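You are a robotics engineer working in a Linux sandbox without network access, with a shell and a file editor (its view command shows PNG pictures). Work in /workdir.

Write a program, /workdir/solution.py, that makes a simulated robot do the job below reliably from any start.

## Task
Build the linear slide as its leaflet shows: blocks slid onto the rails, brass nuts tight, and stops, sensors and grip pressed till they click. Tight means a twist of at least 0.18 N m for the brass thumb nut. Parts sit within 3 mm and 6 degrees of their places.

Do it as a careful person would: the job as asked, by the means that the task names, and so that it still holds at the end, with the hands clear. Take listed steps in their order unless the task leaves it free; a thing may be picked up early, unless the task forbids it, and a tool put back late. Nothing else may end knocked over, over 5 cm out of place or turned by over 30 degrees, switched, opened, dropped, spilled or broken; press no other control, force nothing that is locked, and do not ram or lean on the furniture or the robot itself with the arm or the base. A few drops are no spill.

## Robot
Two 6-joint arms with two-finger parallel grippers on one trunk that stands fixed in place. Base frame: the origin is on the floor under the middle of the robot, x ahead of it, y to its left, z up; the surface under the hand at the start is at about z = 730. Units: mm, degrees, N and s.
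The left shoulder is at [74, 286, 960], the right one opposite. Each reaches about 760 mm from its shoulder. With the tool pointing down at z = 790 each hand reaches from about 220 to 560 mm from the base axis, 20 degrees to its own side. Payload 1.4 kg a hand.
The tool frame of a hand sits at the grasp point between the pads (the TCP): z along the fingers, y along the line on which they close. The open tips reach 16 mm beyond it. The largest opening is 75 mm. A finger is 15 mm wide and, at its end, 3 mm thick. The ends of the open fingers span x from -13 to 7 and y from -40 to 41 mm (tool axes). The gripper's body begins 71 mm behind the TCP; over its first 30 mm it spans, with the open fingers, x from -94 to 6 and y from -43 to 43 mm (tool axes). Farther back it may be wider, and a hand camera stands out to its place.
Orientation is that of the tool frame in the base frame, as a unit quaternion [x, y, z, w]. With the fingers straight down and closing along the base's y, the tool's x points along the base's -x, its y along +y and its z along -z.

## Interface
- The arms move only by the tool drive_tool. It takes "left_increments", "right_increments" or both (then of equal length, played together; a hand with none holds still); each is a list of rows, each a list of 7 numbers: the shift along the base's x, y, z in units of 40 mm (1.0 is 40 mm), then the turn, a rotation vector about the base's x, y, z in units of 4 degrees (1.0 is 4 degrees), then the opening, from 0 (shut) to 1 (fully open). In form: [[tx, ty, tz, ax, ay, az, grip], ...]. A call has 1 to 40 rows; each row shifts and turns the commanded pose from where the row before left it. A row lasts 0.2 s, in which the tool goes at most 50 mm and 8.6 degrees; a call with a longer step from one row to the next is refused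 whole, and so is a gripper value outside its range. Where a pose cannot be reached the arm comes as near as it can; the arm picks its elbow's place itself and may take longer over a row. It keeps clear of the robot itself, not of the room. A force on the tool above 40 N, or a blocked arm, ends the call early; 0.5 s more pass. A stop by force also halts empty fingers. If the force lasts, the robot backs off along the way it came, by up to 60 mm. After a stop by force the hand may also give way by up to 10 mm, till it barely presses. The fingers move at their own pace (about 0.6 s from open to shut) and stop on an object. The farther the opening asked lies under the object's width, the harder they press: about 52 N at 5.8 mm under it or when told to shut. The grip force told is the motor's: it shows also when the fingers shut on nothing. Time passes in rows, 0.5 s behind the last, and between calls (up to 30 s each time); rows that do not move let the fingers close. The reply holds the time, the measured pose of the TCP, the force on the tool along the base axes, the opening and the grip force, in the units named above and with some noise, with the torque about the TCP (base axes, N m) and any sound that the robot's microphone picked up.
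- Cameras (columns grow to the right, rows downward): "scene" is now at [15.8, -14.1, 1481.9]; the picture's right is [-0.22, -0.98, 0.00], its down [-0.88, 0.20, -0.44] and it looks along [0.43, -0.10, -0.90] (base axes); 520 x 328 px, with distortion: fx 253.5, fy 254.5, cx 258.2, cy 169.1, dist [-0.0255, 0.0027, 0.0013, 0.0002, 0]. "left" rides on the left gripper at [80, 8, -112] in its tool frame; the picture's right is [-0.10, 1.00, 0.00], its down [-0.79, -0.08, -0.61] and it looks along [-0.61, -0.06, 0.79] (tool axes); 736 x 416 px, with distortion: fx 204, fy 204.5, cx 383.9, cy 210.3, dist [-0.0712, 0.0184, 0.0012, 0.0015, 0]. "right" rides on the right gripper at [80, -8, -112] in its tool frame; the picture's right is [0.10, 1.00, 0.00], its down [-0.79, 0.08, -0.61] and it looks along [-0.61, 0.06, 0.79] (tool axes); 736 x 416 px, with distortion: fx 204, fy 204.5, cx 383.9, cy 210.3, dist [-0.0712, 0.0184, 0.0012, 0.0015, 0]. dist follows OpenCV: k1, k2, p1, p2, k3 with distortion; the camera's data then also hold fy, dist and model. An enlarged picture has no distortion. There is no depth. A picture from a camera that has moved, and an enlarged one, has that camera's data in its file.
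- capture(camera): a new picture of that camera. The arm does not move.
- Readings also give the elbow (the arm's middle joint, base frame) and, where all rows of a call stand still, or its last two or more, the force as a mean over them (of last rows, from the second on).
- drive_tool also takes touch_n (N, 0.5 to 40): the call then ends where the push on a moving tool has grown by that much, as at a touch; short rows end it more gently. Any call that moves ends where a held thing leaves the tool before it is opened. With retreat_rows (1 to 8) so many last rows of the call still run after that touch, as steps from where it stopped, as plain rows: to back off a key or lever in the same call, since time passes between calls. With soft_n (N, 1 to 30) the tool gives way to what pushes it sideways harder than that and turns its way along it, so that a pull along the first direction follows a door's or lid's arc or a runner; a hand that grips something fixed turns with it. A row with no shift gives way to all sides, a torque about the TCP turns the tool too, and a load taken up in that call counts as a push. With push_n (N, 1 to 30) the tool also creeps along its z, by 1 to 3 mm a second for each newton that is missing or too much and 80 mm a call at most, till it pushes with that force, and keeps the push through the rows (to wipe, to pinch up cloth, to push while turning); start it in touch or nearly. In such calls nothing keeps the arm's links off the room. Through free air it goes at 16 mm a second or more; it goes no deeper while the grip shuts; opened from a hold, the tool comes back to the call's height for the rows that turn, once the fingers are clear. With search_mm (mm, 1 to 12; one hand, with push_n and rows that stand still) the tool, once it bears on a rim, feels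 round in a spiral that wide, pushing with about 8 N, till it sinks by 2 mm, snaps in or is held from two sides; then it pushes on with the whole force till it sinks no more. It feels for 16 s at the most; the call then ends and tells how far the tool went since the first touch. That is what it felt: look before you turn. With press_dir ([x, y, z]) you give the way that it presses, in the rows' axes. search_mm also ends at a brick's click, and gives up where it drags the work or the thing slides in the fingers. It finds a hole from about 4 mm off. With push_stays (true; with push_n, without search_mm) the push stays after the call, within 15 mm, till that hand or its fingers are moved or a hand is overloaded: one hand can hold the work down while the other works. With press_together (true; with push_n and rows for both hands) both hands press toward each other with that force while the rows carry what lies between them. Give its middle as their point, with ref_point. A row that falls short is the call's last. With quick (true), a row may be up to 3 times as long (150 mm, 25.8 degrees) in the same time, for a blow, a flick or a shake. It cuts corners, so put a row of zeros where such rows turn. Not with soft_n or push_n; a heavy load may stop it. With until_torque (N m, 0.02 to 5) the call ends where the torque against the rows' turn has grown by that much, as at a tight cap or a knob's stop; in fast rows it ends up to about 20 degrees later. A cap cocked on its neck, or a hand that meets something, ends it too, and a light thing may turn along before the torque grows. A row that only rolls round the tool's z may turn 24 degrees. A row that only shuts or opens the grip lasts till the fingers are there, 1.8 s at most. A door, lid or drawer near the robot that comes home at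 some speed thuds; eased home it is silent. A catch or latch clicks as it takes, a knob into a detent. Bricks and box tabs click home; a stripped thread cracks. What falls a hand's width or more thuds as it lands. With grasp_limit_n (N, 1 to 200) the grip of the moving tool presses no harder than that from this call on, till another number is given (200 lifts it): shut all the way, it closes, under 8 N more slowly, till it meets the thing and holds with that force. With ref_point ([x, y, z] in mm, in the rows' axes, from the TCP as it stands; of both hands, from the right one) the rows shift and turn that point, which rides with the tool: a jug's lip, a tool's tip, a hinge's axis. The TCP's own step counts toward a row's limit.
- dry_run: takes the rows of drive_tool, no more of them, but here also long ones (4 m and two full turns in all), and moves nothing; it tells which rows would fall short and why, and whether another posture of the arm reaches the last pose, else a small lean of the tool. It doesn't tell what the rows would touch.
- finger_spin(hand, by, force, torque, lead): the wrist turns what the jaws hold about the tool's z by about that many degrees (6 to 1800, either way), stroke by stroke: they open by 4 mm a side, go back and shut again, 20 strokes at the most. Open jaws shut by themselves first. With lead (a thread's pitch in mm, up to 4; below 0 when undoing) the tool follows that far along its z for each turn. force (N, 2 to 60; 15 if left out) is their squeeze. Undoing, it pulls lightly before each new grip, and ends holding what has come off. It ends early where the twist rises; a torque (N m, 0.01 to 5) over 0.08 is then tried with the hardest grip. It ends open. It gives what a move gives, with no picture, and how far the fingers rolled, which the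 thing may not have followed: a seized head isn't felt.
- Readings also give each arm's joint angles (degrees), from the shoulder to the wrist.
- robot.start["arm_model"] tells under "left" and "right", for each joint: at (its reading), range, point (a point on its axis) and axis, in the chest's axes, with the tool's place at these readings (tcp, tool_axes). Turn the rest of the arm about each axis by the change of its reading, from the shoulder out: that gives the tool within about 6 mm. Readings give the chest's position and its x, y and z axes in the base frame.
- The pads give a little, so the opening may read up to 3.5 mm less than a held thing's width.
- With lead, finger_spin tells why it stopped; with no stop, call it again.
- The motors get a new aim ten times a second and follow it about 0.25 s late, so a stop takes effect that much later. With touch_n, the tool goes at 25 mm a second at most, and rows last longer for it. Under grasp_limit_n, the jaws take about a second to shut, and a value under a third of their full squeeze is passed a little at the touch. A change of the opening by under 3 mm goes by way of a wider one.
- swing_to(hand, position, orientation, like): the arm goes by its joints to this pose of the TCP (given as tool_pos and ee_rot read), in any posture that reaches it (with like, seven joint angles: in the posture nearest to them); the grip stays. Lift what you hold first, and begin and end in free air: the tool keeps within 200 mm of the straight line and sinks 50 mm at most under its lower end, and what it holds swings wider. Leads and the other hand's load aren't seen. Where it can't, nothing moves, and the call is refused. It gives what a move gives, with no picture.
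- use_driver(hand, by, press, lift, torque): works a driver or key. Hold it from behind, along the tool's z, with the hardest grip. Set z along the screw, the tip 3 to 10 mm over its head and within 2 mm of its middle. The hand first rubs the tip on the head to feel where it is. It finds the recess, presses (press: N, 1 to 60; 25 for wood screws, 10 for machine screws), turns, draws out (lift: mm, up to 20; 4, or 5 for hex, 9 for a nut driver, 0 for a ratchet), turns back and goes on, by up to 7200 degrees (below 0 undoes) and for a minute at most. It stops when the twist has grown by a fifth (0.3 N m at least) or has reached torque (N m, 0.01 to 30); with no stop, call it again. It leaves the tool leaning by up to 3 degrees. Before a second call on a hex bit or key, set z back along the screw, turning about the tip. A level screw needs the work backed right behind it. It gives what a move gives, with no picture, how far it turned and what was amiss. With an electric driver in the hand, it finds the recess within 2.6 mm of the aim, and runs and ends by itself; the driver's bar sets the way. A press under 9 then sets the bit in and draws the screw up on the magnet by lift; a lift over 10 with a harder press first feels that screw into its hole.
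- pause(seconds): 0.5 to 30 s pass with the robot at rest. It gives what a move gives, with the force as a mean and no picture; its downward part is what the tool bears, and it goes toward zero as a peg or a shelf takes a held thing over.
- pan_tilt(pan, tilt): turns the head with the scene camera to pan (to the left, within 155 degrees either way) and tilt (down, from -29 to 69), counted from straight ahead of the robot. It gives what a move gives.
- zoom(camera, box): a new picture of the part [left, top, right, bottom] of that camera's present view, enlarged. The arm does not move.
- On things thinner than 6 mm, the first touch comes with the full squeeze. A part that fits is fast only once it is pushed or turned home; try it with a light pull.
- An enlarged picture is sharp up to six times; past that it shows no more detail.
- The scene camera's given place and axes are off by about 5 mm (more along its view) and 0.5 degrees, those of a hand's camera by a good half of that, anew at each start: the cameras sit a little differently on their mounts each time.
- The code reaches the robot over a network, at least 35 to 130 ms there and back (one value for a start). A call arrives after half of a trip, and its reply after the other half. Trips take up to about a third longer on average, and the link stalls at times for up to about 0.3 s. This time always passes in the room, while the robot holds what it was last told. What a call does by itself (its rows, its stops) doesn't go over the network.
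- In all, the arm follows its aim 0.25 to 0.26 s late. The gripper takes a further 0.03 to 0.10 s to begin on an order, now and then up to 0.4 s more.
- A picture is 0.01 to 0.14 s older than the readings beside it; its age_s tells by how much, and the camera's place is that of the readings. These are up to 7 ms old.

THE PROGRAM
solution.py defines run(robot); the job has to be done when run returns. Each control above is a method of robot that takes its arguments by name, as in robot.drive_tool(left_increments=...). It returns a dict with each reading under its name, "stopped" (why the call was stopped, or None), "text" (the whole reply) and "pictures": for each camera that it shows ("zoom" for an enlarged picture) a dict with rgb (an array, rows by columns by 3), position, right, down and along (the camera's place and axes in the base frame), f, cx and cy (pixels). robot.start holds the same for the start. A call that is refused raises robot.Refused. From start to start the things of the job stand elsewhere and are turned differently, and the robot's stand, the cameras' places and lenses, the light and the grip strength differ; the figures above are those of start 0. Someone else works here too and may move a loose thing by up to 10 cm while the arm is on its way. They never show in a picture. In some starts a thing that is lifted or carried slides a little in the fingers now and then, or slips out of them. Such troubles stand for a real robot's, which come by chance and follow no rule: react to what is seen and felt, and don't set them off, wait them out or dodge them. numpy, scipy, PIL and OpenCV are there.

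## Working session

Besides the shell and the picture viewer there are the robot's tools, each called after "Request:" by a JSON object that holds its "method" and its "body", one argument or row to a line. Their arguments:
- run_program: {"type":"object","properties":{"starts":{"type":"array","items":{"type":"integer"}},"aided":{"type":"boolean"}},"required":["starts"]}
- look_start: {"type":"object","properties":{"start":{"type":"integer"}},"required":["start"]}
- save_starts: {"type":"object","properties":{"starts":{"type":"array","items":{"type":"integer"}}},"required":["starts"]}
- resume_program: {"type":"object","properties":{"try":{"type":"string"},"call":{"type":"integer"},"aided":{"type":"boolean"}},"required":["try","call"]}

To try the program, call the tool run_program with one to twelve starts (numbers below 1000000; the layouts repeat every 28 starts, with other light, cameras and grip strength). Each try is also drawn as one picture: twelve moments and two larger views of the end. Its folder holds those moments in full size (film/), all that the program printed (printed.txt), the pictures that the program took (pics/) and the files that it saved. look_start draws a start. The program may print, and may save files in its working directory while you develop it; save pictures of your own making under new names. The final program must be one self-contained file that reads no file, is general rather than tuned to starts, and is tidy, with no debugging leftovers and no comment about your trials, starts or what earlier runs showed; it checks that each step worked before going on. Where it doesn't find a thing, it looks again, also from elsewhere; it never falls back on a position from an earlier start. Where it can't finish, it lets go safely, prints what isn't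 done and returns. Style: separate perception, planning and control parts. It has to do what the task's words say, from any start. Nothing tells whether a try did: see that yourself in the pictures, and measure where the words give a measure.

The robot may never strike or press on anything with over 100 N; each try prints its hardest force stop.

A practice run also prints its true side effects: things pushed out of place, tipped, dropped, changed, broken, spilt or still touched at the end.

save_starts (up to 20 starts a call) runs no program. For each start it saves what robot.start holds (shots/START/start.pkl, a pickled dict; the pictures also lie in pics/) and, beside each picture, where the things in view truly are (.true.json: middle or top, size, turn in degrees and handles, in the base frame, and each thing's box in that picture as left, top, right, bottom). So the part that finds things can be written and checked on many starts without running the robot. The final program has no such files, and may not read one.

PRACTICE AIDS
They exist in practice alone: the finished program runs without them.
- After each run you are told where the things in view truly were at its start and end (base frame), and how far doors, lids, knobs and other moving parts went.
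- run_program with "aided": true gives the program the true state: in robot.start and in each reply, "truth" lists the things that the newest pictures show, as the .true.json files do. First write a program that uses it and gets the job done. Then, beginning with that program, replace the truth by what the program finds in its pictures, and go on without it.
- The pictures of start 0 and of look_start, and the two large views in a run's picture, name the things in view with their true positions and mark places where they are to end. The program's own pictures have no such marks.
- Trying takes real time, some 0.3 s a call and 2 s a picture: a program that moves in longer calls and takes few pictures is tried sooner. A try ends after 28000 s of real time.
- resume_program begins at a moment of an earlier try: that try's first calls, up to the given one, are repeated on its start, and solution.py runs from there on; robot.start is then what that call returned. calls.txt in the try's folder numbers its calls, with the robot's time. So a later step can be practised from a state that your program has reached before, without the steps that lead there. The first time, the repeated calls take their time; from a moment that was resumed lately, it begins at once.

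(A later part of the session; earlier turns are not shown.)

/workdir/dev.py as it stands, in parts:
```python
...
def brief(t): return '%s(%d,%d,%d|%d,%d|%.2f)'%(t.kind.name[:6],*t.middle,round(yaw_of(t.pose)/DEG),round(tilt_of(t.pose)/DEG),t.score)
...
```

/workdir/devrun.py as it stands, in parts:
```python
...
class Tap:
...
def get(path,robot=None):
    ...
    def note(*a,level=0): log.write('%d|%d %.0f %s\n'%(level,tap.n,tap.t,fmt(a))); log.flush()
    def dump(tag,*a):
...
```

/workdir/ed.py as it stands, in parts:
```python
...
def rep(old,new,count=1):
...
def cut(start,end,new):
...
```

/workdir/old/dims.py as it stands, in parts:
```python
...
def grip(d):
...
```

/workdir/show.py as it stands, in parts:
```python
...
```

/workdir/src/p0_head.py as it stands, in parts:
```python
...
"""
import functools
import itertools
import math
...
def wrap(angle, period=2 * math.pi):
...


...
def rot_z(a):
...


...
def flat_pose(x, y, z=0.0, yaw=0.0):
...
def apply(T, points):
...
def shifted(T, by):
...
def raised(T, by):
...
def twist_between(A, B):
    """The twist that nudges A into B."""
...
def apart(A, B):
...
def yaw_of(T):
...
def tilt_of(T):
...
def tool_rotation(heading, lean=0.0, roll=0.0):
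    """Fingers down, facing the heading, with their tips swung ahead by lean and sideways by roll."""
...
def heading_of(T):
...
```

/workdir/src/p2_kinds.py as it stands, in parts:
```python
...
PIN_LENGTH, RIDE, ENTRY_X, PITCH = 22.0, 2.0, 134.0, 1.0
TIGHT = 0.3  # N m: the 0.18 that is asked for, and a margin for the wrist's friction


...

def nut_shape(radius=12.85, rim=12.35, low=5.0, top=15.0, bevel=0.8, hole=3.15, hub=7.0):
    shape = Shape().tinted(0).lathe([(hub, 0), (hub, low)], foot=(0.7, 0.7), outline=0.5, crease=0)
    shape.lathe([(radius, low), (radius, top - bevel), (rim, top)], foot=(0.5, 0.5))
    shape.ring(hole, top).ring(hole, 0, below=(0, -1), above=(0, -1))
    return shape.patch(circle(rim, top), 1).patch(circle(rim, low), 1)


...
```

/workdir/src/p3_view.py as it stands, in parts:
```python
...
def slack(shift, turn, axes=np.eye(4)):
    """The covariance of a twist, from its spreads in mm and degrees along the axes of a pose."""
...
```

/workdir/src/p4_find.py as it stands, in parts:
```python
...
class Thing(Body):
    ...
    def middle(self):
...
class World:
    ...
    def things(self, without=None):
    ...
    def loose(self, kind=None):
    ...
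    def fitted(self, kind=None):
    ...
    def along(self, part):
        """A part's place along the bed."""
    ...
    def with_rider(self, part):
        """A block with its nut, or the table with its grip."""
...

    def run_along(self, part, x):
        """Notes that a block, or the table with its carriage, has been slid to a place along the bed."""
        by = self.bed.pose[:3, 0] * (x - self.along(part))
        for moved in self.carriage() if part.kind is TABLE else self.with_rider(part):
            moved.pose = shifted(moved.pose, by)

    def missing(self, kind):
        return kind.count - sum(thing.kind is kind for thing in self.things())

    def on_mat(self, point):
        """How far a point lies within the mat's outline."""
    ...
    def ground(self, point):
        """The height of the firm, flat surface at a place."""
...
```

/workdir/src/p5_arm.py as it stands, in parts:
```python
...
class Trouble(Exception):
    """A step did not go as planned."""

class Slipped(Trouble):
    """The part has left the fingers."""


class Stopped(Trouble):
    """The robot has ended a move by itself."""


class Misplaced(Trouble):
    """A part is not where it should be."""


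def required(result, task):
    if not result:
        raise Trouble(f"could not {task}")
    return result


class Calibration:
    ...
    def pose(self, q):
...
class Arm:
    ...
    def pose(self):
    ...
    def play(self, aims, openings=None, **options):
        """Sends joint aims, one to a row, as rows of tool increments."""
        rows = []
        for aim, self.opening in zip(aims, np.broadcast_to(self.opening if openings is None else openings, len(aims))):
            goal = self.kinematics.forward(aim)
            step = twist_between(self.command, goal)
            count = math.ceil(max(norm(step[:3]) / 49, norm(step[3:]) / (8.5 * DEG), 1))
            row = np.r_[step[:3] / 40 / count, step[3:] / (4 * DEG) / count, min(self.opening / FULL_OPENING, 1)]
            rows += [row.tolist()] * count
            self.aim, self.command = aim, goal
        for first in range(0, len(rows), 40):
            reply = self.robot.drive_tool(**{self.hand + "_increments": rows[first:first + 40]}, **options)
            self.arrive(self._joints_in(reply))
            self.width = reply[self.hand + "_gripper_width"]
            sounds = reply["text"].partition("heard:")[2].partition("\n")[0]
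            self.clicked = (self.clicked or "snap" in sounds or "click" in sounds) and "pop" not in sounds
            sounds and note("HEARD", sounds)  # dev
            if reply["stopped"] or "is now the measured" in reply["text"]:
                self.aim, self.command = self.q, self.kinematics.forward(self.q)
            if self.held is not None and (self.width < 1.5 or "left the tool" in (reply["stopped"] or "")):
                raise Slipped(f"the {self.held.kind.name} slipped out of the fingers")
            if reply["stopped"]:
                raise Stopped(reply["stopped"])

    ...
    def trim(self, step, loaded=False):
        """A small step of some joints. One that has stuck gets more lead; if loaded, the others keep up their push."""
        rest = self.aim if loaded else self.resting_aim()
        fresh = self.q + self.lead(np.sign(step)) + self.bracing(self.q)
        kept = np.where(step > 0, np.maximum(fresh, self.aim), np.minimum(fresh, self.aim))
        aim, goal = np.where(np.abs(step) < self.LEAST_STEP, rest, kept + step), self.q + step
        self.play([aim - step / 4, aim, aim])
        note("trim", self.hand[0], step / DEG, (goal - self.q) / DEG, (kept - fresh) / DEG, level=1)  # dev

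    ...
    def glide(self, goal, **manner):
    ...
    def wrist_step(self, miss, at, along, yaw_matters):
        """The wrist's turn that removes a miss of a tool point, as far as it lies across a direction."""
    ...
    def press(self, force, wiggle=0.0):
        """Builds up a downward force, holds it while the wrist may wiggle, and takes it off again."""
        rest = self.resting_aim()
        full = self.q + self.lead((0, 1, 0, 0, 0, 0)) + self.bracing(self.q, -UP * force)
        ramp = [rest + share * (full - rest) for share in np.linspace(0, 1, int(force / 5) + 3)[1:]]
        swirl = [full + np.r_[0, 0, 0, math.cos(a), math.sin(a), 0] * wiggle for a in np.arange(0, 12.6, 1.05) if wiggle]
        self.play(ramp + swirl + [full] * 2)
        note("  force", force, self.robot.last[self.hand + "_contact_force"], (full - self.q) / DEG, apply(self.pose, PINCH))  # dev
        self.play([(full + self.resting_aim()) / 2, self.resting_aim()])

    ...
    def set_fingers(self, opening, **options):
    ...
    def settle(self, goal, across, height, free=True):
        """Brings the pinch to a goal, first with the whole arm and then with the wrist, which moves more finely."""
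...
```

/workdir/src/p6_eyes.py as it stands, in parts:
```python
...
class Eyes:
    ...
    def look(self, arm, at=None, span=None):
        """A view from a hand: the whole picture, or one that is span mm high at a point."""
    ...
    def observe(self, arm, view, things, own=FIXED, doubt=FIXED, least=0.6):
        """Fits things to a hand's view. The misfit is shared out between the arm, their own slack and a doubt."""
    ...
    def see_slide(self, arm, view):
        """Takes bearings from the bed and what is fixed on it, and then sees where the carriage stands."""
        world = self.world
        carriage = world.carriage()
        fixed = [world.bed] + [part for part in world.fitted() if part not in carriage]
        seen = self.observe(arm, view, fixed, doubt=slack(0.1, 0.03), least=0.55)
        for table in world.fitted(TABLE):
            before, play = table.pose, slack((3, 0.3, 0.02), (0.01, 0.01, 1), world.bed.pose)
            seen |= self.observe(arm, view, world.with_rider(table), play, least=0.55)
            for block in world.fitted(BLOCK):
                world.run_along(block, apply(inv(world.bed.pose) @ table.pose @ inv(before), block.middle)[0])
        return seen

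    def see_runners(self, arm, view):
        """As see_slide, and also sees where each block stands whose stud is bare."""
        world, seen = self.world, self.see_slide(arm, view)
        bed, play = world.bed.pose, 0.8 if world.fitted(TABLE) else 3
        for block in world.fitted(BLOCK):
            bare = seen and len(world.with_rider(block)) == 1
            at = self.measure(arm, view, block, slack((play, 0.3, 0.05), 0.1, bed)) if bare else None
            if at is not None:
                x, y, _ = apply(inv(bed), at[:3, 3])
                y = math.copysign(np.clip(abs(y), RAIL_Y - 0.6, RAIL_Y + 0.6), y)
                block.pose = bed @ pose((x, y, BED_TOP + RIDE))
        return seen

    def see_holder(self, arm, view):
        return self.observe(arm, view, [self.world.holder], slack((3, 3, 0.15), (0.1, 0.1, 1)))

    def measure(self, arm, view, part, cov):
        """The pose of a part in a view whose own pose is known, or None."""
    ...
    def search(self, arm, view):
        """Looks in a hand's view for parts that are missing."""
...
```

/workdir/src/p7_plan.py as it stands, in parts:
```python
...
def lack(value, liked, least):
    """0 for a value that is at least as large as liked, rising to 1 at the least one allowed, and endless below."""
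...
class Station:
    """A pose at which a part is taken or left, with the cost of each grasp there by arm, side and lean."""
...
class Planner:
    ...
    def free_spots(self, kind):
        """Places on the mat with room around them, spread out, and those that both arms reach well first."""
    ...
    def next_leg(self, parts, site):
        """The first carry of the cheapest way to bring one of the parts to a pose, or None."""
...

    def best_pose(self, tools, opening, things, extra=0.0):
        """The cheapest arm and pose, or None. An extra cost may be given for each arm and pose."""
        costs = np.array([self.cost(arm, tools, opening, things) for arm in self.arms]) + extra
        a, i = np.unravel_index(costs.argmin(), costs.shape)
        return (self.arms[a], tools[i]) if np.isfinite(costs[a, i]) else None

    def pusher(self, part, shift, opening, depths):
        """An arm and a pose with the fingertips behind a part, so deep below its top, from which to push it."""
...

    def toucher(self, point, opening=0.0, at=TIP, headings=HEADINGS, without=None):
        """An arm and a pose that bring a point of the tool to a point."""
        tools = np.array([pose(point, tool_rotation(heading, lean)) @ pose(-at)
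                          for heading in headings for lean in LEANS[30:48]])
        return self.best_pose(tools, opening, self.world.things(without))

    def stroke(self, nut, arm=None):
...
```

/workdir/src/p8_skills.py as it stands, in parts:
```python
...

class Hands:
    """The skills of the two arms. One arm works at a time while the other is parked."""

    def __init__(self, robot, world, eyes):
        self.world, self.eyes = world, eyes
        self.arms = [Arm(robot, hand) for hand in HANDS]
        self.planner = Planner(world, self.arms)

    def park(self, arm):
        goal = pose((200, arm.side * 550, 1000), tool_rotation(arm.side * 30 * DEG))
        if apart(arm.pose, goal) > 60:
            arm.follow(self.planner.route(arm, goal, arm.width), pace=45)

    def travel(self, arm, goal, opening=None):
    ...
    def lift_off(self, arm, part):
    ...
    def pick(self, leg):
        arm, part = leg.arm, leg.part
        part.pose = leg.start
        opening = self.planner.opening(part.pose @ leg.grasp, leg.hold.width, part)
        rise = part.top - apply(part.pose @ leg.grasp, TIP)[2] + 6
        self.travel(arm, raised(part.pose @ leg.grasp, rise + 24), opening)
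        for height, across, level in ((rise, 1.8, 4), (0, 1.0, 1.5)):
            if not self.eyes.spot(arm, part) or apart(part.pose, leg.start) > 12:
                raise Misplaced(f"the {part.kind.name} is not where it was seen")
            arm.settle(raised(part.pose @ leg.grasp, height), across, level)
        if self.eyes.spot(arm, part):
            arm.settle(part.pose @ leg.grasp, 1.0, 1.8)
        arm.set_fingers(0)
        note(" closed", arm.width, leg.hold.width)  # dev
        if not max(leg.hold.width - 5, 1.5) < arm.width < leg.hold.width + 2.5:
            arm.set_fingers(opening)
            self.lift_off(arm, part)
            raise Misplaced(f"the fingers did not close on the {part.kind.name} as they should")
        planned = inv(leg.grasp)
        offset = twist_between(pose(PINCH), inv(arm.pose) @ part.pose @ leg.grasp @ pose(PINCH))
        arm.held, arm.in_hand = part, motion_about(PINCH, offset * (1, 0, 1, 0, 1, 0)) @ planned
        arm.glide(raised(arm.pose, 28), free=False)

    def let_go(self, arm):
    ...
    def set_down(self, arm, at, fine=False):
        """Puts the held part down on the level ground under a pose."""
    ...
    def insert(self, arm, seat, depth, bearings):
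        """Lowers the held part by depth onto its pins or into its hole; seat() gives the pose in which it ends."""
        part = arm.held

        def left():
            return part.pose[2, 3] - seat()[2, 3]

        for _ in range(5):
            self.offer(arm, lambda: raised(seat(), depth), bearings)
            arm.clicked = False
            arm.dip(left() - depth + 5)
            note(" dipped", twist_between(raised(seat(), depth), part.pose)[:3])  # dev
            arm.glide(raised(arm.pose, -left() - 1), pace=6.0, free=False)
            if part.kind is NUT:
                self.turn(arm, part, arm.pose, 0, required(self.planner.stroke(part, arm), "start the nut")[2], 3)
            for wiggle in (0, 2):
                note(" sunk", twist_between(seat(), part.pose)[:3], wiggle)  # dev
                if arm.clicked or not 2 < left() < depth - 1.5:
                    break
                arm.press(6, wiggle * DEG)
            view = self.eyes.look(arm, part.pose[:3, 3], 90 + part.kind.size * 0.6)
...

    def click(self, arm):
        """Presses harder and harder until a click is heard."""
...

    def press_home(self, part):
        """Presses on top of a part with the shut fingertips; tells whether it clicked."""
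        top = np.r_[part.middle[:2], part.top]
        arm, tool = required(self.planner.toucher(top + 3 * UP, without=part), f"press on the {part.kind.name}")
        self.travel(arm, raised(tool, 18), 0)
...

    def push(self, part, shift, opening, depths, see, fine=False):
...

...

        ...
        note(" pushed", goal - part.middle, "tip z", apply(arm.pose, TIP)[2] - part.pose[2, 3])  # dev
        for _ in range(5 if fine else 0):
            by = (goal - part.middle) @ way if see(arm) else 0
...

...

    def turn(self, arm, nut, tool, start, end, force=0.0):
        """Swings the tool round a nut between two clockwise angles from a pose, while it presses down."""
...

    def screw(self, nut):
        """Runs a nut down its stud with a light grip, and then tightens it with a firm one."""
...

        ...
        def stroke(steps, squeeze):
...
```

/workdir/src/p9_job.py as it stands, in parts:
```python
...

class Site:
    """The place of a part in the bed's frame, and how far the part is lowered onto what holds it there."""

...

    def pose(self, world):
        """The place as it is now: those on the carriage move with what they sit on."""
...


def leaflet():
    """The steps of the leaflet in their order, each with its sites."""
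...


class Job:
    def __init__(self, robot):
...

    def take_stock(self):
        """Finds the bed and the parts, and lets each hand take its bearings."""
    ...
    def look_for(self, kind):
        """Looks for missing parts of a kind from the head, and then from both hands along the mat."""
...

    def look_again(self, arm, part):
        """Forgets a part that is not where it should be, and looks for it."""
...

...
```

View /workdir/tmp/m.png

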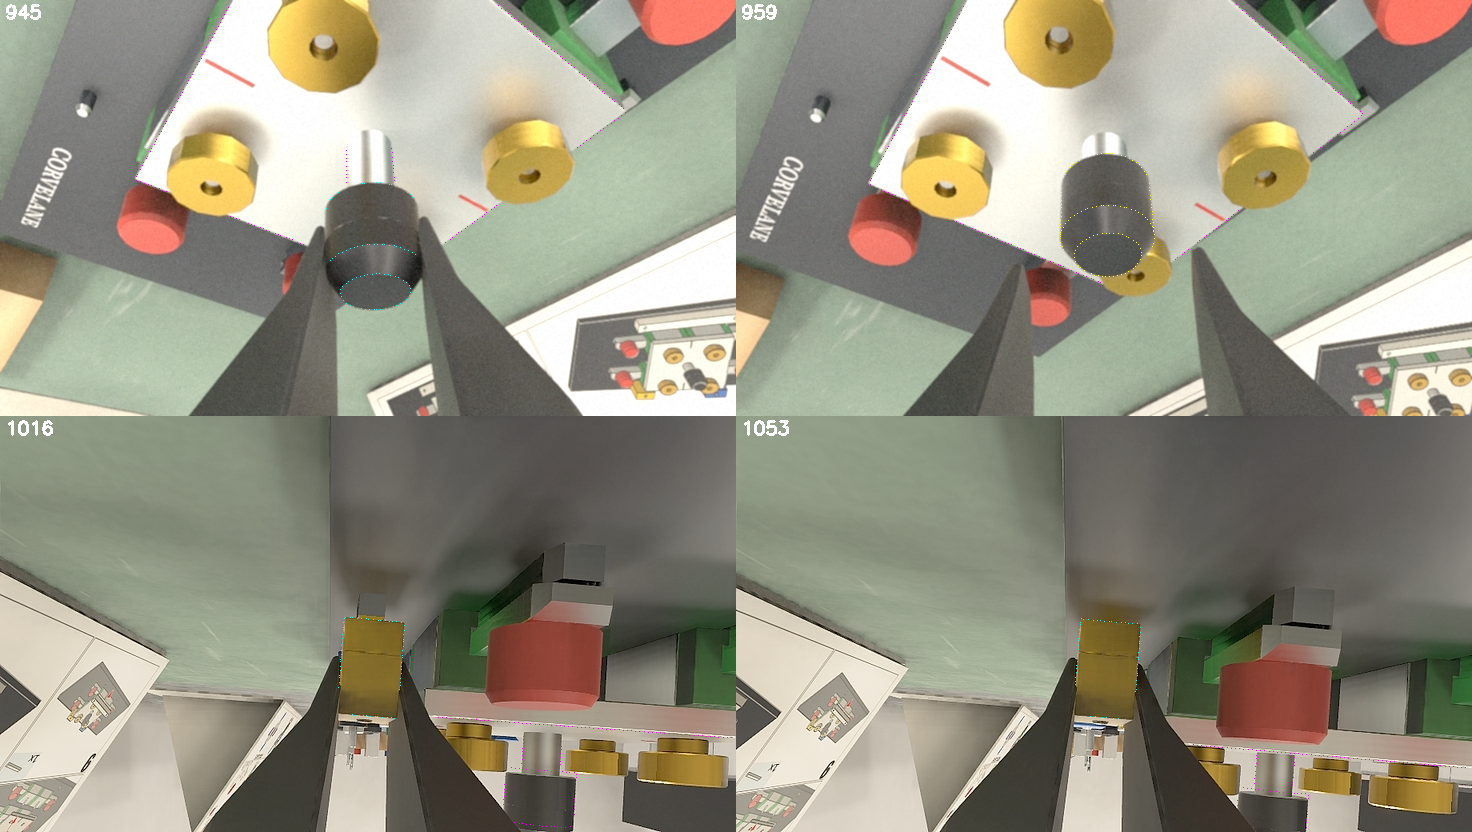

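```bash
cd /workdir && export OMP_NUM_THREADS=1; cat > c7.py <<'E'
"""table pose over a run"""
from dev import *
import devrun
d=glob.glob('runs/'+sys.argv[1])[0]
bed=devrun.get(sorted(glob.glob(d+'/v/state*'))[0]).world.bed.pose
out=[];last=(9,9,9)
for f in sorted(glob.glob(d+'/v/*_see.pkl')):
    a=devrun.get(f)
    if a[1][0].kind is TABLE:
        T=inv(bed)@a[1][0].pose; v=(T[0,3],T[1,3],wrap(yaw_of(T),math.pi)/DEG)
        if np.abs(np.subtract(v,last)).max()>.4: out.append('%d:(%.1f %.1f %.1f°)'%(int(f[-12:-8]),*v)); last=v
print(' '.join(out))
E
python c7.py 018_start2; python c5.py 018_start2 blue yellow grip bar 2>&1 | grep -v support
```

```text
409:(0.5 0.8 0.0°) 422:(-0.2 1.0 -0.4°) 426:(0.4 0.9 -0.3°) 453:(-0.2 0.2 0.7°) 478:(-0.5 -0.1 2.1°) 497:(-0.5 0.1 2.9°) 544:(-0.7 0.2 2.2°) 564:(-1.1 0.3 2.2°) 567:(-0.5 0.2 2.2°) 578:(-1.0 0.2 2.1°) 582:(-0.4 0.2 2.3°) 662:(-0.2 -0.1 2.7°) 699:(-0.8 -0.3 2.5°) 727:(0.2 -0.7 2.7°) 774:(-0.4 -0.8 2.6°) 813:(-1.9 -0.2 2.4°) 830:(-0.8 -0.3 2.6°) 832:(-1.6 -0.3 2.5°) 840:(-2.4 -0.4 2.8°) 844:(-1.4 -0.3 2.6°) 899:(-1.0 -0.2 2.6°) 979:(-1.4 -0.4 2.3°) 1008:(0.9 -0.1 2.4°) 1010:(0.3 0.3 2.2°) 1019:(1.0 0.4 2.6°) 1030:(1.4 0.5 2.7°) 1053:(1.9 0.7 2.7°) 1071:(-0.8 0.3 3.5°) 1079:(0.8 1.0 4.2°) 1082:(-1.4 0.3 2.9°)
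blue sensor width 16.00>16.10(0.17) top 25.40>25.55(0.16) lamp 2.50>2.78(0.08) lamp_z 26.00>26.15(0.18)
yellow sensor width 16.00>15.83(0.08) top 25.40>25.45(0.10) lamp 2.50>2.04(0.20) lamp_z 26.00>26.40(0.14)
grip shoulder 20.00>19.79(0.16) rim 9.00>8.96(0.07) top 26.00>25.98(0.14)
scale bar width 16.00>16.22(0.09) height 14.00>13.63(0.74) hole 2.90>2.89(0.04)
```

```bash
cd /workdir && for r in "509 541" "668 696" "788 810" "912 923"; do ./L 018_start2 $r 'turned' | awk '{printf "%s:%s ", $4, $6}'; echo; echo; done; grep -E '^1\|(53[5-9]|54[01]|80[5-9]|810) ' runs/018_start2/log.txt | cut -c1-230
```

```text
7:0.03 14:0.03 21:0.02 28:-0.01 35:0.01 42:-0.02 49:-0.05 56:-0.01 63:-0.04 70:-0.03 77:-0.02 84:-0.01 91:-0.03 98:0.04 105:0.07 112:-0.01 119:0.02 7:0.08 14:0.11 21:0.12 28:0.18 35:0.20 42:0.27 49:0.32 

7:0.03 14:0.09 21:0.03 28:0.03 35:0.06 42:0.05 49:0.05 56:0.05 63:0.01 70:0.05 77:0.01 84:0.09 91:0.04 98:0.06 105:0.11 112:0.06 119:0.15 7:0.30 

7:0.04 14:0.06 21:0.03 28:0.06 35:0.04 42:0.07 49:0.02 56:0.06 63:0.01 70:0.02 77:0.03 84:-0.00 91:0.04 98:0.04 105:0.06 112:0.03 119:0.06 126:0.09 133:0.19 140:0.33 

7:0.09 14:0.10 21:0.08 28:0.11 35:0.10 42:0.09 49:0.11 56:0.13 63:0.24 70:0.31 

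1|535 855 follow l run [ 0.27 -3.17  6.73 -8.08 -1.45 -8.09] miss [-0.21 -0.05  0.18 -0.44  0.36 -0.68] lead [ 0.26 -1.63  1.2  -0.88 -0.5  -0.73] q [-39.42  54.77 -21.64 -48.52  29.17  57.08] 18 False None
1|536 856 follow l run [ 0.37 -2.77  5.68 -7.35 -2.15 -8.78] miss [-0.13 -0.29  0.68 -1.04  0.31 -0.89] lead [ 0.26 -1.63  1.2  -0.88 -0.5  -0.73] q [-38.92  52.29 -16.63 -54.83  26.7   49.2 ] 18 False None
1|537 858 follow l run [ 0.44 -2.46  5.23 -7.   -2.65 -8.66] miss [-0.1  -0.3   0.58 -0.95  0.13 -0.96] lead [ 0.26 -1.63  1.2  -0.88 -0.5  -0.73] q [-38.39  50.13 -11.98 -60.87  23.92  41.5 ] 18 False None
1|538 859 follow l run [ 0.57 -2.05  4.31 -5.99 -3.26 -8.43] miss [-0.05 -0.37  0.67 -1.06 -0.13 -1.34] lead [ 0.26 -1.63  1.2  -0.88 -0.5  -0.73] q [-37.77  48.45  -8.33 -65.81  20.79  34.4 ] 18 False None
1|539 861 follow l run [ 0.71 -1.75  3.66 -5.19 -3.9  -8.54] miss [-0.   -0.38  0.64 -1.09 -0.29 -1.52] lead [ 0.26 -1.63  1.2  -0.88 -0.5  -0.73] q [-37.05  47.08  -5.31 -69.91  17.18  27.39] 18 False None
1|540 862 follow l run [ 0.83 -1.42  2.94 -4.32 -4.36 -8.48] miss [ 0.07 -0.26  0.32 -0.73 -0.59 -1.99] lead [ 0.26 -1.63  1.2  -0.88 -0.5  -0.73] q [-36.29  45.92  -2.69 -73.5   13.41  20.9 ] 18 False None
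1|541 864 follow l run [ 0.97 -1.    1.97 -3.07 -4.89 -8.75] miss [ 0.14 -0.19  0.06 -0.39 -0.96 -2.35] lead [ 0.26 -1.63  1.2  -0.88 -0.5  -0.73] q [-35.46  45.11  -0.77 -76.18   9.49  14.5 ] 18 False None
1|805 1463 follow l run [-0.23  0.    0.    0.25 -1.09 -7.03] miss [-0.07  0.05 -0.11  0.19  0.12 -0.41] lead [-0.53 -0.41  0.32  0.73 -0.65 -0.76] q [-38.83  52.93 -21.   -40.12  -2.21  -7.4 ] 18 False None
1|806 1464 follow l run [-0.26  0.    0.    0.34 -1.04 -7.12] miss [-0.07 -0.01 -0.05  0.2   0.16 -0.23] lead [-0.53 -0.41  0.32  0.73 -0.65 -0.76] q [-39.02  52.94 -20.95 -39.98  -3.41 -14.29] 18 False None
1|807 1466 follow l run [-0.26 -0.13  0.    0.5  -0.96 -6.96] miss [-0.1  -0.06 -0.04  0.21  0.21 -0.44] lead [-0.53 -1.89  0.32  0.73 -0.65 -0.76] q [-39.18  52.87 -20.91 -39.69  -4.58 -20.81] 18 False None
1|808 1468 follow l run [-0.28 -0.13  0.    0.65 -0.88 -7.19] miss [-0.09 -0.09 -0.01  0.17  0.14 -0.63] lead [-0.53 -1.89  0.32  0.73 -0.65 -0.76] q [-39.37  52.83 -20.89 -39.21  -5.6  -27.37] 18 False None
1|809 1469 follow l run [-0.26 -0.15  0.    0.72 -0.9  -7.42] miss [-0.08 -0.14 -0.01  0.2   0.03 -1.17] lead [-0.53 -1.89  0.32  0.73 -0.65 -0.76] q [-39.56  52.82 -20.88 -38.7   -6.52 -33.61] 18 False None
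1|810 1470 follow l run [-0.23 -0.2   0.    0.87 -0.93 -7.98] miss [-0.09 -0.16 -0.05  0.3  -0.07 -1.98] lead [-0.53 -1.89  0.32  0.73 -0.65 -0.76] q [-39.7   52.78 -20.83 -38.12  -7.38 -39.61] 18 False None
```

```bash
cd /workdir && export OMP_NUM_THREADS=1 && cp -r src old/src_018 && python - <<'E'
from ed import *
rep('def nut_shape(radius=12.85, rim=12.35','def nut_shape(radius=12.7, rim=12.2')
rep('TIGHT = 0.3  # N m: the 0.18 that is asked for, and a margin for the wrist\'s friction\n','# Twists in N m. Both lie well above the 0.18 that is asked for, as the wrist\'s friction is only roughly known.\nTWIST_AIM, TWIST_LEAST = 0.38, 0.28\n')
cut('class Slipped(Trouble):','def required(','''class Stopped(Trouble):
    """The robot has ended a move by itself."""


class Lost(Trouble):
    """A part is not where it should be."""

    def __init__(self, part, how):
        super().__init__(f"the {part.kind.name} {how}")
        self.part = part


''')
rep('''                raise Slipped(f"the {self.held.kind.name} slipped out of the fingers")''','''                part, self.held = self.held, None
                raise Lost(part, "slipped out of the fingers")''')
rep('''        self.play(ramp + swirl + [full] * 2)
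''','''        with contextlib.suppress(Stopped):
            self.play(ramp + swirl + [full] * 2)
''')
rep('import functools\n','import contextlib\nimport functools\n')
rep('''        self.play([aim - step / 4, aim, aim])
''','''        with contextlib.suppress(Stopped):
            self.play([aim - step / 4, aim, aim])
''')
rep('''raise Misplaced(f"the {part.kind.name} is not where it was seen")''','''raise Lost(part, "is not where it was seen")''',2)
rep('''raise Misplaced(f"the fingers did not close on the {part.kind.name} as they should")''','''raise Lost(part, "was not caught between the fingers")''')
# world
cut('''    def run_along(self, part, x):''','''    def missing(''','''    def run_along(self, block, x, y=None):
        """Notes where on its rail a block stands."""
        y = apply(inv(self.bed.pose), block.middle)[1] if y is None else y
        spot = apply(self.bed.pose, (x, math.copysign(np.clip(abs(y), RAIL_Y - 0.6, RAIL_Y + 0.6), y), 0))
        for part in self.with_rider(block):
            part.pose = shifted(part.pose, (spot - part.middle) * (1, 1, 0))

''')
cut('''            before, play = table.pose''','''        return seen

    def see_runners''','''            play = slack((3, 0.3, 0.02), (0.01, 0.01, 1), world.bed.pose)
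            seen |= self.observe(arm, view, world.with_rider(table), play, least=0.55)
            for block in world.fitted(BLOCK):
                stud = apply(inv(table.pose), block.middle)
                stud[0] = math.copysign(np.clip(abs(stud[0]), BLOCK_X - 0.8, BLOCK_X + 0.8), stud[0])
                world.run_along(block, apply(inv(world.bed.pose) @ table.pose, stud)[0])
''')
cut('''                x, y, _ = apply(inv(bed), at[:3, 3])''','''        return seen

    def see_holder''','''                world.run_along(block, *apply(inv(bed), at[:3, 3])[:2])
''')
rep('''    def see_holder(self, arm, view):''','''    def turn_left(self, arm, nut):
        """How far a nut has still to be turned, from the gap under it."""
        view = self.look(arm, nut.middle, 110)
        self.see_slide(arm, view)
        seen = self.measure(arm, view, nut, slack((0.5, 0.5, 1.5), (0.3, 0.3, 0)))
        if seen is None:
            raise Lost(nut, "is not on its stud")
        nut.pose = pose(seen[:3, 3], nut.pose[:3, :3])
        note(" gap %.2f" % (nut.pose[2, 3] - self.world.ground(nut.middle)))  # dev
        return (nut.pose[2, 3] - self.world.ground(nut.middle)) / PITCH * 2 * math.pi

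    def see_holder(self, arm, view):''')
# planner
rep('''    def toucher(self, point, opening=0.0, at=TIP, headings=HEADINGS, without=None):
        """An arm and a pose that bring a point of the tool to a point."""
        tools = np.array([pose(point, tool_rotation(heading, lean)) @ pose(-at)
                          for heading in headings for lean in LEANS[30:48]])
        return self.best_pose(tools, opening, self.world.things(without))
''','''    def rake(self, part):
        """A push (shift, opening, depths) that brings a part from where it cannot be taken to where it can, or None."""
        kind, others, options = part.kind, self.world.things(part), []
        outline = np.c_[kind.shape.corners, np.zeros(len(kind.shape.corners))]
        opening = 45 if kind.size > 100 else 9
        for heading, length in itertools.product(HEADINGS[::6 if kind.size > 100 else 2], (30, 55)):
            shift = rot_z(yaw_of(part.pose) + heading)[:, 0] * length
            poses = np.array([shifted(raised(part.pose, 2), shift * share) for share in (0, 0.1, 0.25, 0.5, 0.75, 1)])
            gaps = np.array([thing.gaps(poses, outline) for thing in others])
            if np.all(gaps.min(1) > np.minimum(gaps[:, 0], 4) - 0.5) and self.world.on_mat(part.middle + shift) > 0:
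                options.append((Station(self, kind, poses[-1], "start", part).taking.min() + length / 60, shift))
        for cost, shift in sorted(options, key=lambda option: option[0]):
            if np.isfinite(cost) and self.pusher(part, shift, opening, (4, 7, 10)):
                return shift, opening, (4, 7, 10)
        return None

    def toucher(self, point, without):
        """An arm and a pose that bring the shut fingertips to a point."""
        tools = np.array([pose(point, tool_rotation(heading, lean)) @ pose(-TIP)
                          for heading in HEADINGS for lean in LEANS[30:48]])
        return self.best_pose(tools, 0, self.world.things(without))
''')
rep('self.planner.toucher(top + 3 * UP, without=part)','self.planner.toucher(top + 3 * UP, part)')
# skills
rep('''            if part.kind is NUT:
                self.turn(''','''            for aside in ((0, 0), (1.6, 0), (-1.6, 0), (0, 1.3), (0, -1.3), (3, 0), (-3, 0)):
                if left() < depth - 1.5:
                    break
                note(" rub", twist_between(raised(seat(), depth), part.pose)[:3] @ rot_z(heading_of(arm.pose)), aside)  # dev
                miss = twist_between(part.pose, shifted(seat(), rot_z(heading_of(arm.pose))[:, :2] @ aside))
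                arm.trim(arm.wrist_step(miss, arm.in_hand[:3, 3], UP, bool(part.kind.folds)), loaded=True)
            if part.kind is NUT:
                self.turn(''')
cut('''        for _ in range(5 if fine else 0):''','''    def turn(self''','''        for _ in range(12 if fine else 0):
            by = (goal - part.middle) @ way if see(arm) else 0
            if not 0.5 < by < 20:
                break
            by, before = by * 0.85, apply(arm.pose, TIP)
            arm.trim(arm.wrist_step(np.r_[way * by, 0, 0, 0], TIP, UP, False), loaded=True)
            part.pose = shifted(part.pose, way * max((apply(arm.pose, TIP) - before) @ way, 0))
        arm.glide(shifted(arm.pose, 6 * UP - 6 * way), free=False)
        self.lift_off(arm, part)
        if not see(arm):
            raise Lost(part, "did not go where it was pushed")
        return arm

    def square_up(self, arm):
        """Pushes the carriage to the middle of each rail, so that the table stands square to them."""
        world, eyes = self.world, self.eyes
        table, bed = world.fitted(TABLE)[0], world.bed.pose

        def off_middle(block):
            side = math.copysign(RAIL_Y, apply(inv(table.pose), block.middle)[1])
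            return apply(inv(bed) @ table.pose, (0, side, 0))[0]

        def see(looker):
            seen = eyes.see_slide(looker, eyes.look(looker, table.middle, 190))
            note(" square", [round(off_middle(b), 1) for b in world.fitted(BLOCK)])  # dev
            return seen

        see(arm)
        for _ in range(4):
            by = -max(map(off_middle, world.fitted(BLOCK)), key=abs)
            if abs(by) < 1.0:
                break
            nuts = [nut for nut in world.fitted(NUT) if off_middle(nut) == -by]
            nuts = [nut for nut in sorted(nuts, key=lambda nut: world.along(nut) * by)
                    if self.planner.pusher(nut, bed[:3, 0] * by, 0, (7,))]
            if nuts:
                arm = self.push(nuts[0], bed[:3, 0] * by, 0, (7,), see, fine=True)

''')
cut('''    def screw(self, nut):''',None,'''    def reach_for(self, nut):
        """Brings a hand over a nut; gives the arm, its grasp at the start of a stroke, and the stroke's angle."""
        arm, tool, sweep = required(self.planner.stroke(nut), "turn the nut")
        note("strokes", arm.hand, -math.asin(tool[2, 0]) / DEG, heading_of(tool) / DEG, sweep / DEG)  # dev
        self.travel(arm, raised(tool, 22), NUT_OPENING)
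        return arm, inv(nut.pose) @ tool, sweep

    def run_down(self, nut):
        """Turns a nut down to the table with a light grip."""
        arm, grasp, sweep = self.reach_for(nut)
        left = self.eyes.turn_left(arm, nut)
        while left > 45 * DEG:
            count = math.ceil(left / sweep)
            angle = left / count
            for _ in range(min(max(count - 2, 2), 5, count)):
                arm.settle(nut.pose @ grasp, 2.5, 2.5)
                arm.set_fingers(0, grasp_limit_n=15)
                self.turn(arm, nut, nut.pose @ grasp, 0, angle, 0.5)
                nut.pose = raised(nut.pose, -PITCH * angle / (2 * math.pi))
                arm.set_fingers(NUT_OPENING, grasp_limit_n=200)
                self.turn(arm, nut, nut.pose @ grasp, angle, 0)
            before, left = left, self.eyes.turn_left(arm, nut)
            if left > before - angle / 2:
                break
        self.lift_off(arm, nut)
        required(left < 2 * math.pi, "run the nut down")
        return arm

    def tighten(self, nut):
        """Turns a nut on in small steps with a firm grip until it is tight."""
        arm, grasp, sweep = self.reach_for(nut)
        most = 0.0
        for _ in range(math.ceil(500 * DEG / sweep)):
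            self.eyes.turn_left(arm, nut)
            arm.settle(nut.pose @ grasp, 1.2, 1.8)
            arm.set_fingers(0, grasp_limit_n=200)
            angle, twist = 0.0, most
            while angle < sweep - 6 * DEG and most < TWIST_AIM and (most < TWIST_LEAST or twist > most - 0.04):
                step = (12 if twist < 0.14 else 5) * DEG
                self.turn(arm, nut, nut.pose @ grasp, angle, angle + step)
                angle, twist = angle + step, arm.twist() * (arm.width > 22)
                most = max(most, twist)
                note(" turned %.0f twist %.2f" % (angle / DEG, twist), arm.width, apply(arm.pose, PINCH) - nut.pose[:3, 3], arm.robot.last[arm.hand + "_grip_force"])  # dev
            arm.set_fingers(NUT_OPENING)
            if most > TWIST_LEAST:
                break
            self.turn(arm, nut, nut.pose @ grasp, angle, 0)
        self.lift_off(arm, nut)
        required(most > TWIST_LEAST, "tighten the nut")
        return arm

    def stand_clear(self):
        """After a trouble: lifts the hands from the work, and puts down what they hold."""
        for arm in self.arms:
            if arm.held is None and arm.opening < arm.width - 1.5:
                arm.set_fingers(arm.width + 7, grasp_limit_n=200)
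            if apply(arm.pose, TIP)[2] < MAT_Z + 110:
                arm.glide(raised(arm.pose, 40), pace=20, free=False)
            if arm.held is not None:
                self.set_down(arm, self.planner.resting_place(arm))
''')
rep('''class Hands:''','''NUT_OPENING = 36.0


class Hands:''')
rep('''    def best_pose(self''','''    def resting_place(self, arm):
        """A pose on the free mat in which an arm can leave what it holds."""
        part, others = arm.held, self.world.things(arm.held)
        poses = np.array([flat_pose(spot[0], spot[1], 0, heading) @ pose(R=part.pose[:3, :3])
                          for spot in required(self.free_spots(part.kind), "find a free place") for heading in HEADINGS])
        poses[:, 2, 3] = MAT_Z - apply(poses[0], part.shape.corners)[:, 2].min()
        cost = self.cost(arm, poses @ inv(arm.in_hand), arm.width + 8, others)
        outline = np.c_[part.shape.edges[::15, :3], np.zeros(len(part.shape.edges[::15]))]
        cost += lack(np.min([thing.gaps(poses, outline) for thing in others], 0), 20, 5)
        required(np.isfinite(cost.min()), "reach a free place")
        return poses[cost.argmin()]

    def best_pose(self''')
# job
cut('''    def look_again(self, arm, part):''',None,'''    def look_again(self, part):
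        """Forgets a part that is not where it should be, and looks for it."""
        arm = min(self.hands.arms, key=lambda arm: apart(arm.pose, part.pose))
        self.world.parts.remove(part)
        self.eyes.search(arm, self.eyes.look(arm, np.r_[part.middle[:2], MAT_Z + 10], 260))
        if self.world.missing(part.kind):
            self.look_for(part.kind)

    def bring(self, site):
        """Carries a part to its site, or on a leg of its way there."""
        world, hands, eyes = self.world, self.hands, self.eyes
        if not world.loose(site.kind):
            self.look_for(site.kind)
        parts = required(world.loose(site.kind), f"find a {site.kind.name}")
        goal = site.pose(world)
        if site.kind is BLOCK:
            goal = world.bed.pose @ pose((math.copysign(ENTRY_X, site.place[0]), site.place[1], BED_TOP))
        leg = hands.planner.next_leg(parts, goal)
        if leg is None:
            self.free_up(parts)
            return
        arm, part, turn = leg.arm, leg.part, inv(goal) @ leg.end
        note("LEG", brief(part), arm.hand, leg.role, "cost %.1f" % leg.cost, "hold", leg.hold.centre, leg.hold.axis, "head %.0f %.0f lean %.0f %.0f" % (*[heading_of(T @ leg.grasp) / DEG for T in (leg.start, leg.end)], *[-math.asin((T @ leg.grasp)[2, 0]) / DEG for T in (leg.start, leg.end)]), leg.end[:3, 3])  # dev
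        hands.pick(leg)
        if leg.role == "holder":
            hole = inv(world.holder.pose) @ leg.end
            hands.insert(arm, lambda: world.holder.pose @ hole, PIN_LENGTH, eyes.see_holder)
            hands.let_go(arm)
            part.pose = world.holder.pose @ hole
        elif leg.role == "ground" or site.kind is BLOCK:
            hands.set_down(arm, leg.end, fine=leg.role == "site")
        else:
            bearings = eyes.see_runners if site.kind in (TABLE, NUT) else eyes.see_slide
            hands.insert(arm, lambda: site.pose(world) @ turn, site.depth, bearings)
            site.clicked = site.kind in CLICKING and hands.click(arm)
            hands.let_go(arm)
            part.pose = site.pose(world)
        if leg.role == "site":
            site.part = part

    def free_up(self, parts):
        """Rakes one of the parts, none of which can be taken where it lies."""
        for part in sorted(parts, key=lambda part: -part.middle[0]):
            push = self.hands.planner.rake(part)
            note("RAKE", brief(part), push)  # dev
            if push:
                self.hands.push(part, *push, lambda arm: self.eyes.spot(arm, part))
                return
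        self.look_for(parts[0].kind)
        raise Trouble(f"found no way to bring the {parts[0].kind.name} to its place")

    def slide_on(self, site, within=15.0):
        """Pushes a block along its rail, from the rail's end, to its place."""
        world, eyes, block = self.world, self.eyes, site.part

        def see(arm):
            view = eyes.look(arm, block.middle, 150)
            eyes.see_runners(arm, view)
            seen = eyes.measure(arm, view, block, slack((6, 2, 1), (0.5, 1, 4), world.bed.pose))
            block.pose = block.pose if seen is None else seen
            note(" block", (inv(world.bed.pose) @ block.pose)[:3, 3], wrap(yaw_of(inv(world.bed.pose) @ block.pose), math.pi) / DEG)  # dev
            return seen is not None and abs(apply(inv(world.bed.pose), block.middle)[1] - site.place[1]) < 3.5

        block.fitted = False
        for _ in range(3):
            self.hands.push(block, world.bed.pose[:3, 0] * (site.place[0] - world.along(block)), 0, (5.5,), see, True)
            if abs(site.place[0] - world.along(block)) < within:
                block.pose, block.fitted = world.bed.pose @ pose((world.along(block), *site.place[1:])), True
                return
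        raise Lost(block, "does not run onto its rail")

    def check_seat(self, site, arm):
        """Looks whether a part is down in its place, and presses it home if it is not or has not clicked."""
        part = site.part
        for presses_left in (2, 1, 0):
            height = self.eyes.height_of(arm, part)
            if height < 1.5 and (site.clicked or site.kind not in CLICKING or (height < 0.6 and not presses_left)):
                return
            if presses_left:
                arm, site.clicked = self.hands.press_home(part, height)
        raise Lost(part, "does not go home")

    def fasten(self, site):
        """Does what a part needs once it has been brought to its site, and checks that it sits there."""
        part = site.part
        if part.kind is BLOCK:
            self.slide_on(site)
        elif part.kind is NUT:
            self.hands.run_down(part)
        else:
            self.check_seat(site, self.hands.nearest(part))
        part.fitted = True

    def fit(self, site):
        if site.part is None:
            dump("state", self)  # dev
            note("SITE", site.kind.name, site.place)  # dev
            self.bring(site)
        if site.part is not None:
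            self.fasten(site)

    def line_up(self, sites):
        """Pushes on those blocks that stand short of their places, or were pushed back by their neighbours."""
        for site in 2 * sites:
            if abs(self.world.along(site.part)) > BLOCK_X + 0.8:
                self.slide_on(site)

    def tighten(self, sites):
        self.hands.square_up(self.hands.nearest(self.world.bed))
        for site in sites:
            if not site.tight:
                self.hands.tighten(site.part)
                site.tight = True

    def advance(self, step):
        """Does the next thing that a step of the leaflet needs."""
        sites = sorted(step.sites, key=lambda site: -apply(self.world.bed.pose, site.place) @ (1, 0.01, 0))
        empty = [site for site in sites if not site.filled]
        if empty:
            self.fit(empty[0])
            return
        dump("state", self)  # dev
        if step.kind is BLOCK:
            self.line_up(sites)
        elif step.kind is NUT:
            self.tighten(sites)
        elif step.kind is GRIP:
            self.hands.square_up(self.hands.nearest(self.world.bed))
        step.done = True

    def work_through(self, step):
        """Carries out a step, and picks up again after troubles."""
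        lost, troubles = None, 0
        for _ in range(12 * len(step.sites) + 8):
            try:
                if lost is not None:
                    part, lost = lost, None
                    self.look_again(part)
                self.advance(step)
            except Trouble as trouble:
                note("TROUBLE", trouble)  # dev
                troubles += 1
                if troubles > 5 + 2 * len(step.sites):
                    raise
                if isinstance(trouble, Lost):
                    lost = trouble.part
                    step.give_up(lost)
                with contextlib.suppress(Stopped):
                    self.hands.stand_clear()
            if step.done:
                return
        raise Trouble(f"made no headway with the {step.name}")

    def build(self):
        if self.world.bed is None:
            self.take_stock()
        for step in self.steps:
            if not step.done:
                self.work_through(step)

    def withdraw(self):
        self.hands.stand_clear()
        for arm in self.hands.arms:
            self.hands.park(arm)

    def run(self):
        for action in (self.build, self.withdraw):
            try:
                action()
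            except (Trouble, self.robot.Refused) as trouble:
                print("Stopped:", trouble)
        undone = [step.name for step in self.steps if not step.done]
        print("Not done: " + ", ".join(undone) if undone else "The slide is built.")


def run(robot):
    Job(robot).run()
''')
rep('''arm = min(self.hands.arms, key=lambda arm: apart(arm.pose, part.pose))
        self.world.parts.remove''','''arm = self.hands.nearest(part)
        self.world.parts.remove''')
rep('''    def park(self, arm):''','''    def nearest(self, thing):
        return min(self.arms, key=lambda arm: apart(arm.pose, thing.pose))

    def park(self, arm):''')
rep('''    def press_home(self, part):
        """Presses on top of a part with the shut fingertips; tells whether it clicked."""
        top = np.r_[part.middle[:2], part.top]''','''    def press_home(self, part, height):
        """Presses with the shut fingertips on a part that stands too high; gives the arm and whether it clicked."""
        top = np.r_[part.middle[:2], part.top + height]''')
rep('''    def turn_left(self, arm, nut):''','''    def height_of(self, arm, part):
        """How far a part stands above the place on the slide where it should be."""
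        for span in (90 + part.kind.size * 0.6, 260):
            view = self.look(arm, part.middle, span)
            self.see_slide(arm, view)
            play = 1.5 if part.kind in (TABLE, GRIP) else 0.4
            seen = self.measure(arm, view, part, slack((play, play, 2), (1, 1, play * bool(part.kind.folds))))
            if seen is not None:
                note(" seated", part.kind.name, twist_between(part.pose, seen)[:3] @ rot_z(heading_of(arm.pose)), tilt_of(seen) / DEG)  # dev
                part.pose = shifted(part.pose, twist_between(part.pose, seen)[:3] * (play > 1, play > 1, 0))
                return seen[2, 3] - part.pose[2, 3]
        raise Lost(part, "is not in its place")

    def turn_left(self, arm, nut):''')
cut('''class Site:''','''    def pose(self, world):''','''CLICKING = (STOP, GRIP, BLUE, YELLOW)


class Site:
    """The place of a part in the bed's frame, and how far the part is lowered onto what holds it there."""

    def __init__(self, kind, x, y, z, depth):
        self.kind, self.place, self.depth = kind, np.array([x, y, z]), depth
        self.part, self.clicked, self.tight = None, False, False

    @property
    def filled(self):
        return self.part is not None and self.part.fitted

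''')
cut('def leaflet():','class Job:','''class Step:
    def __init__(self, name, *sites):
        self.name, self.sites, self.kind, self.done = name, sites, sites[0].kind, False

    def give_up(self, part):
        for site in self.sites:
            if site.part is part:
                site.part, site.clicked, site.tight = None, False, False


def leaflet():
    """The steps of the leaflet in their order."""
    table, stop = BED_TOP + RIDE + BLOCK_HEIGHT, BED_TOP + RAIL_HEIGHT - PIN_LENGTH
    return [Step("rails", *(Site(RAIL, 0, b * RAIL_Y, BED_TOP, 11) for b in SIGNS)),
            Step("blocks", *(Site(BLOCK, a * BLOCK_X, b * RAIL_Y, BED_TOP + RIDE, 0) for a, b in CORNERS)),
            Step("stops", *(Site(STOP, a * STOP_X, b * RAIL_Y, stop, PIN_LENGTH) for a, b in CORNERS)),
            Step("table", Site(TABLE, 0, 0, table, 20)),
            Step("nuts", *(Site(NUT, a * BLOCK_X, b * RAIL_Y, table + 13.6, 6.4) for a, b in CORNERS)),
            Step("grip", Site(GRIP, 0, 0, table + 23.5, 12.5)),
            Step("sensors", Site(BLUE, -50, 73, BED_TOP, 8), Site(YELLOW, 50, 73, BED_TOP, 8)),
            Step("scale bar", Site(BAR, 0, -73, BED_TOP, 11))]


''')
E
grep -n 'Misplaced\|Slipped\|\.slide(' src/*.py; cat c4.py
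```

```text
from dev import *
import dev
dev.note=lambda *a,level=0:None
W=pickle.load(open('tmp/worlds.pkl','rb'));KN={k.name:k for k in(BED,HOLDER,*PART_KINDS)}
class F: start=pickle.load(open('runs/011_start0/log.pkl','rb'))[0]
def mk(i):
    j=Job(F());w=j.world;w.outline=W[i][0]
    for n,T,l in W[i][1]:
        if n=='leaflet': w.leaflet=Thing(Kind("leaflet",1,None,1,Shape().bulk(rectangle(l,10,0,y=2),rectangle(l,10,290,y=95)),[box(l,200,0,90,y=100),box(l,180,90,290,y=110)]),T)
        elif n=='bed': w.bed=Thing(BED,T)
        elif n=='holder': w.holder=Thing(HOLDER,T)
        else: w.parts.append(Thing(KN[n],T))
    return j
def sim(j):
    w=j.world;P=j.hands.planner;out=[];tm=0
    for name,sites in j.steps:
        for s in sorted(sites,key=lambda s:-apply(w.bed.pose,s.place)@(1,.01,0)):
            txt=s.kind.name[:3]+':'
            for k in range(5):
                goal=s.pose(w)
                if s.kind is BLOCK: goal=w.bed.pose@pose((math.copysign(ENTRY_X,s.place[0]),s.place[1],BED_TOP))
                t=time.time();leg=P.next_leg(w.loose(s.kind),goal);tm=max(tm,time.time()-t)
                if leg is None:
                    p=max(w.loose(s.kind),key=lambda p:p.middle[0]);txt+='NONE'+brief(p)
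                    if p.middle[0]<250:
                        way=p.pose[:3,1]*np.sign(p.pose[0,1]) if p.kind.size>100 else np.array([1.,0,0]);r=P.pusher(p,way*55,45 if p.kind.size>100 else 12,(4,7,10))
                        txt+=str(r and (round(heading_of(r[1])/DEG),round(-math.asin(r[1][2,0])/DEG),apply(r[1],TIP).round()))
                    break
                p=leg.part;p.pose=leg.end if leg.role!='ground' else settled(Thing(p.kind,leg.end),w)
                txt+='%s%s%.0f/%.0f'%(leg.arm.hand[0],'' if leg.role=='site' else leg.role[0].upper(),leg.cost,-math.asin((leg.end@leg.grasp)[2,0])/DEG)
                if leg.role=='site': break
            if s.kind is BLOCK:
                p.pose=goal;t=time.time();r=P.pusher(p,s.pose(w)[:3,3]*(1,1,0)-goal[:3,3]*(1,1,0),0,(5.5,));tm=max(tm,time.time()-t);txt+='[%s]'%(r and '%s%.0f/%.0f'%(r[0].hand[0],heading_of(r[1])/DEG,-math.asin(r[1][2,0])/DEG))
            p.pose=s.pose(w);p.fitted=True
            if s.kind is NUT: p.pose=raised(p.pose,-8);r=P.strokes(p);txt+='[%s]'%(r and '%s%.0f/%.0f'%(r[0].hand[0],(r[2]-r[3])/DEG,r[1]/DEG))
            out.append(txt)
    return ' '.join(out),round(tm,1)
if __name__=='__main__':
    for i in map(int,sys.argv[1:]): print(i,*sim(mk(i)))
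```

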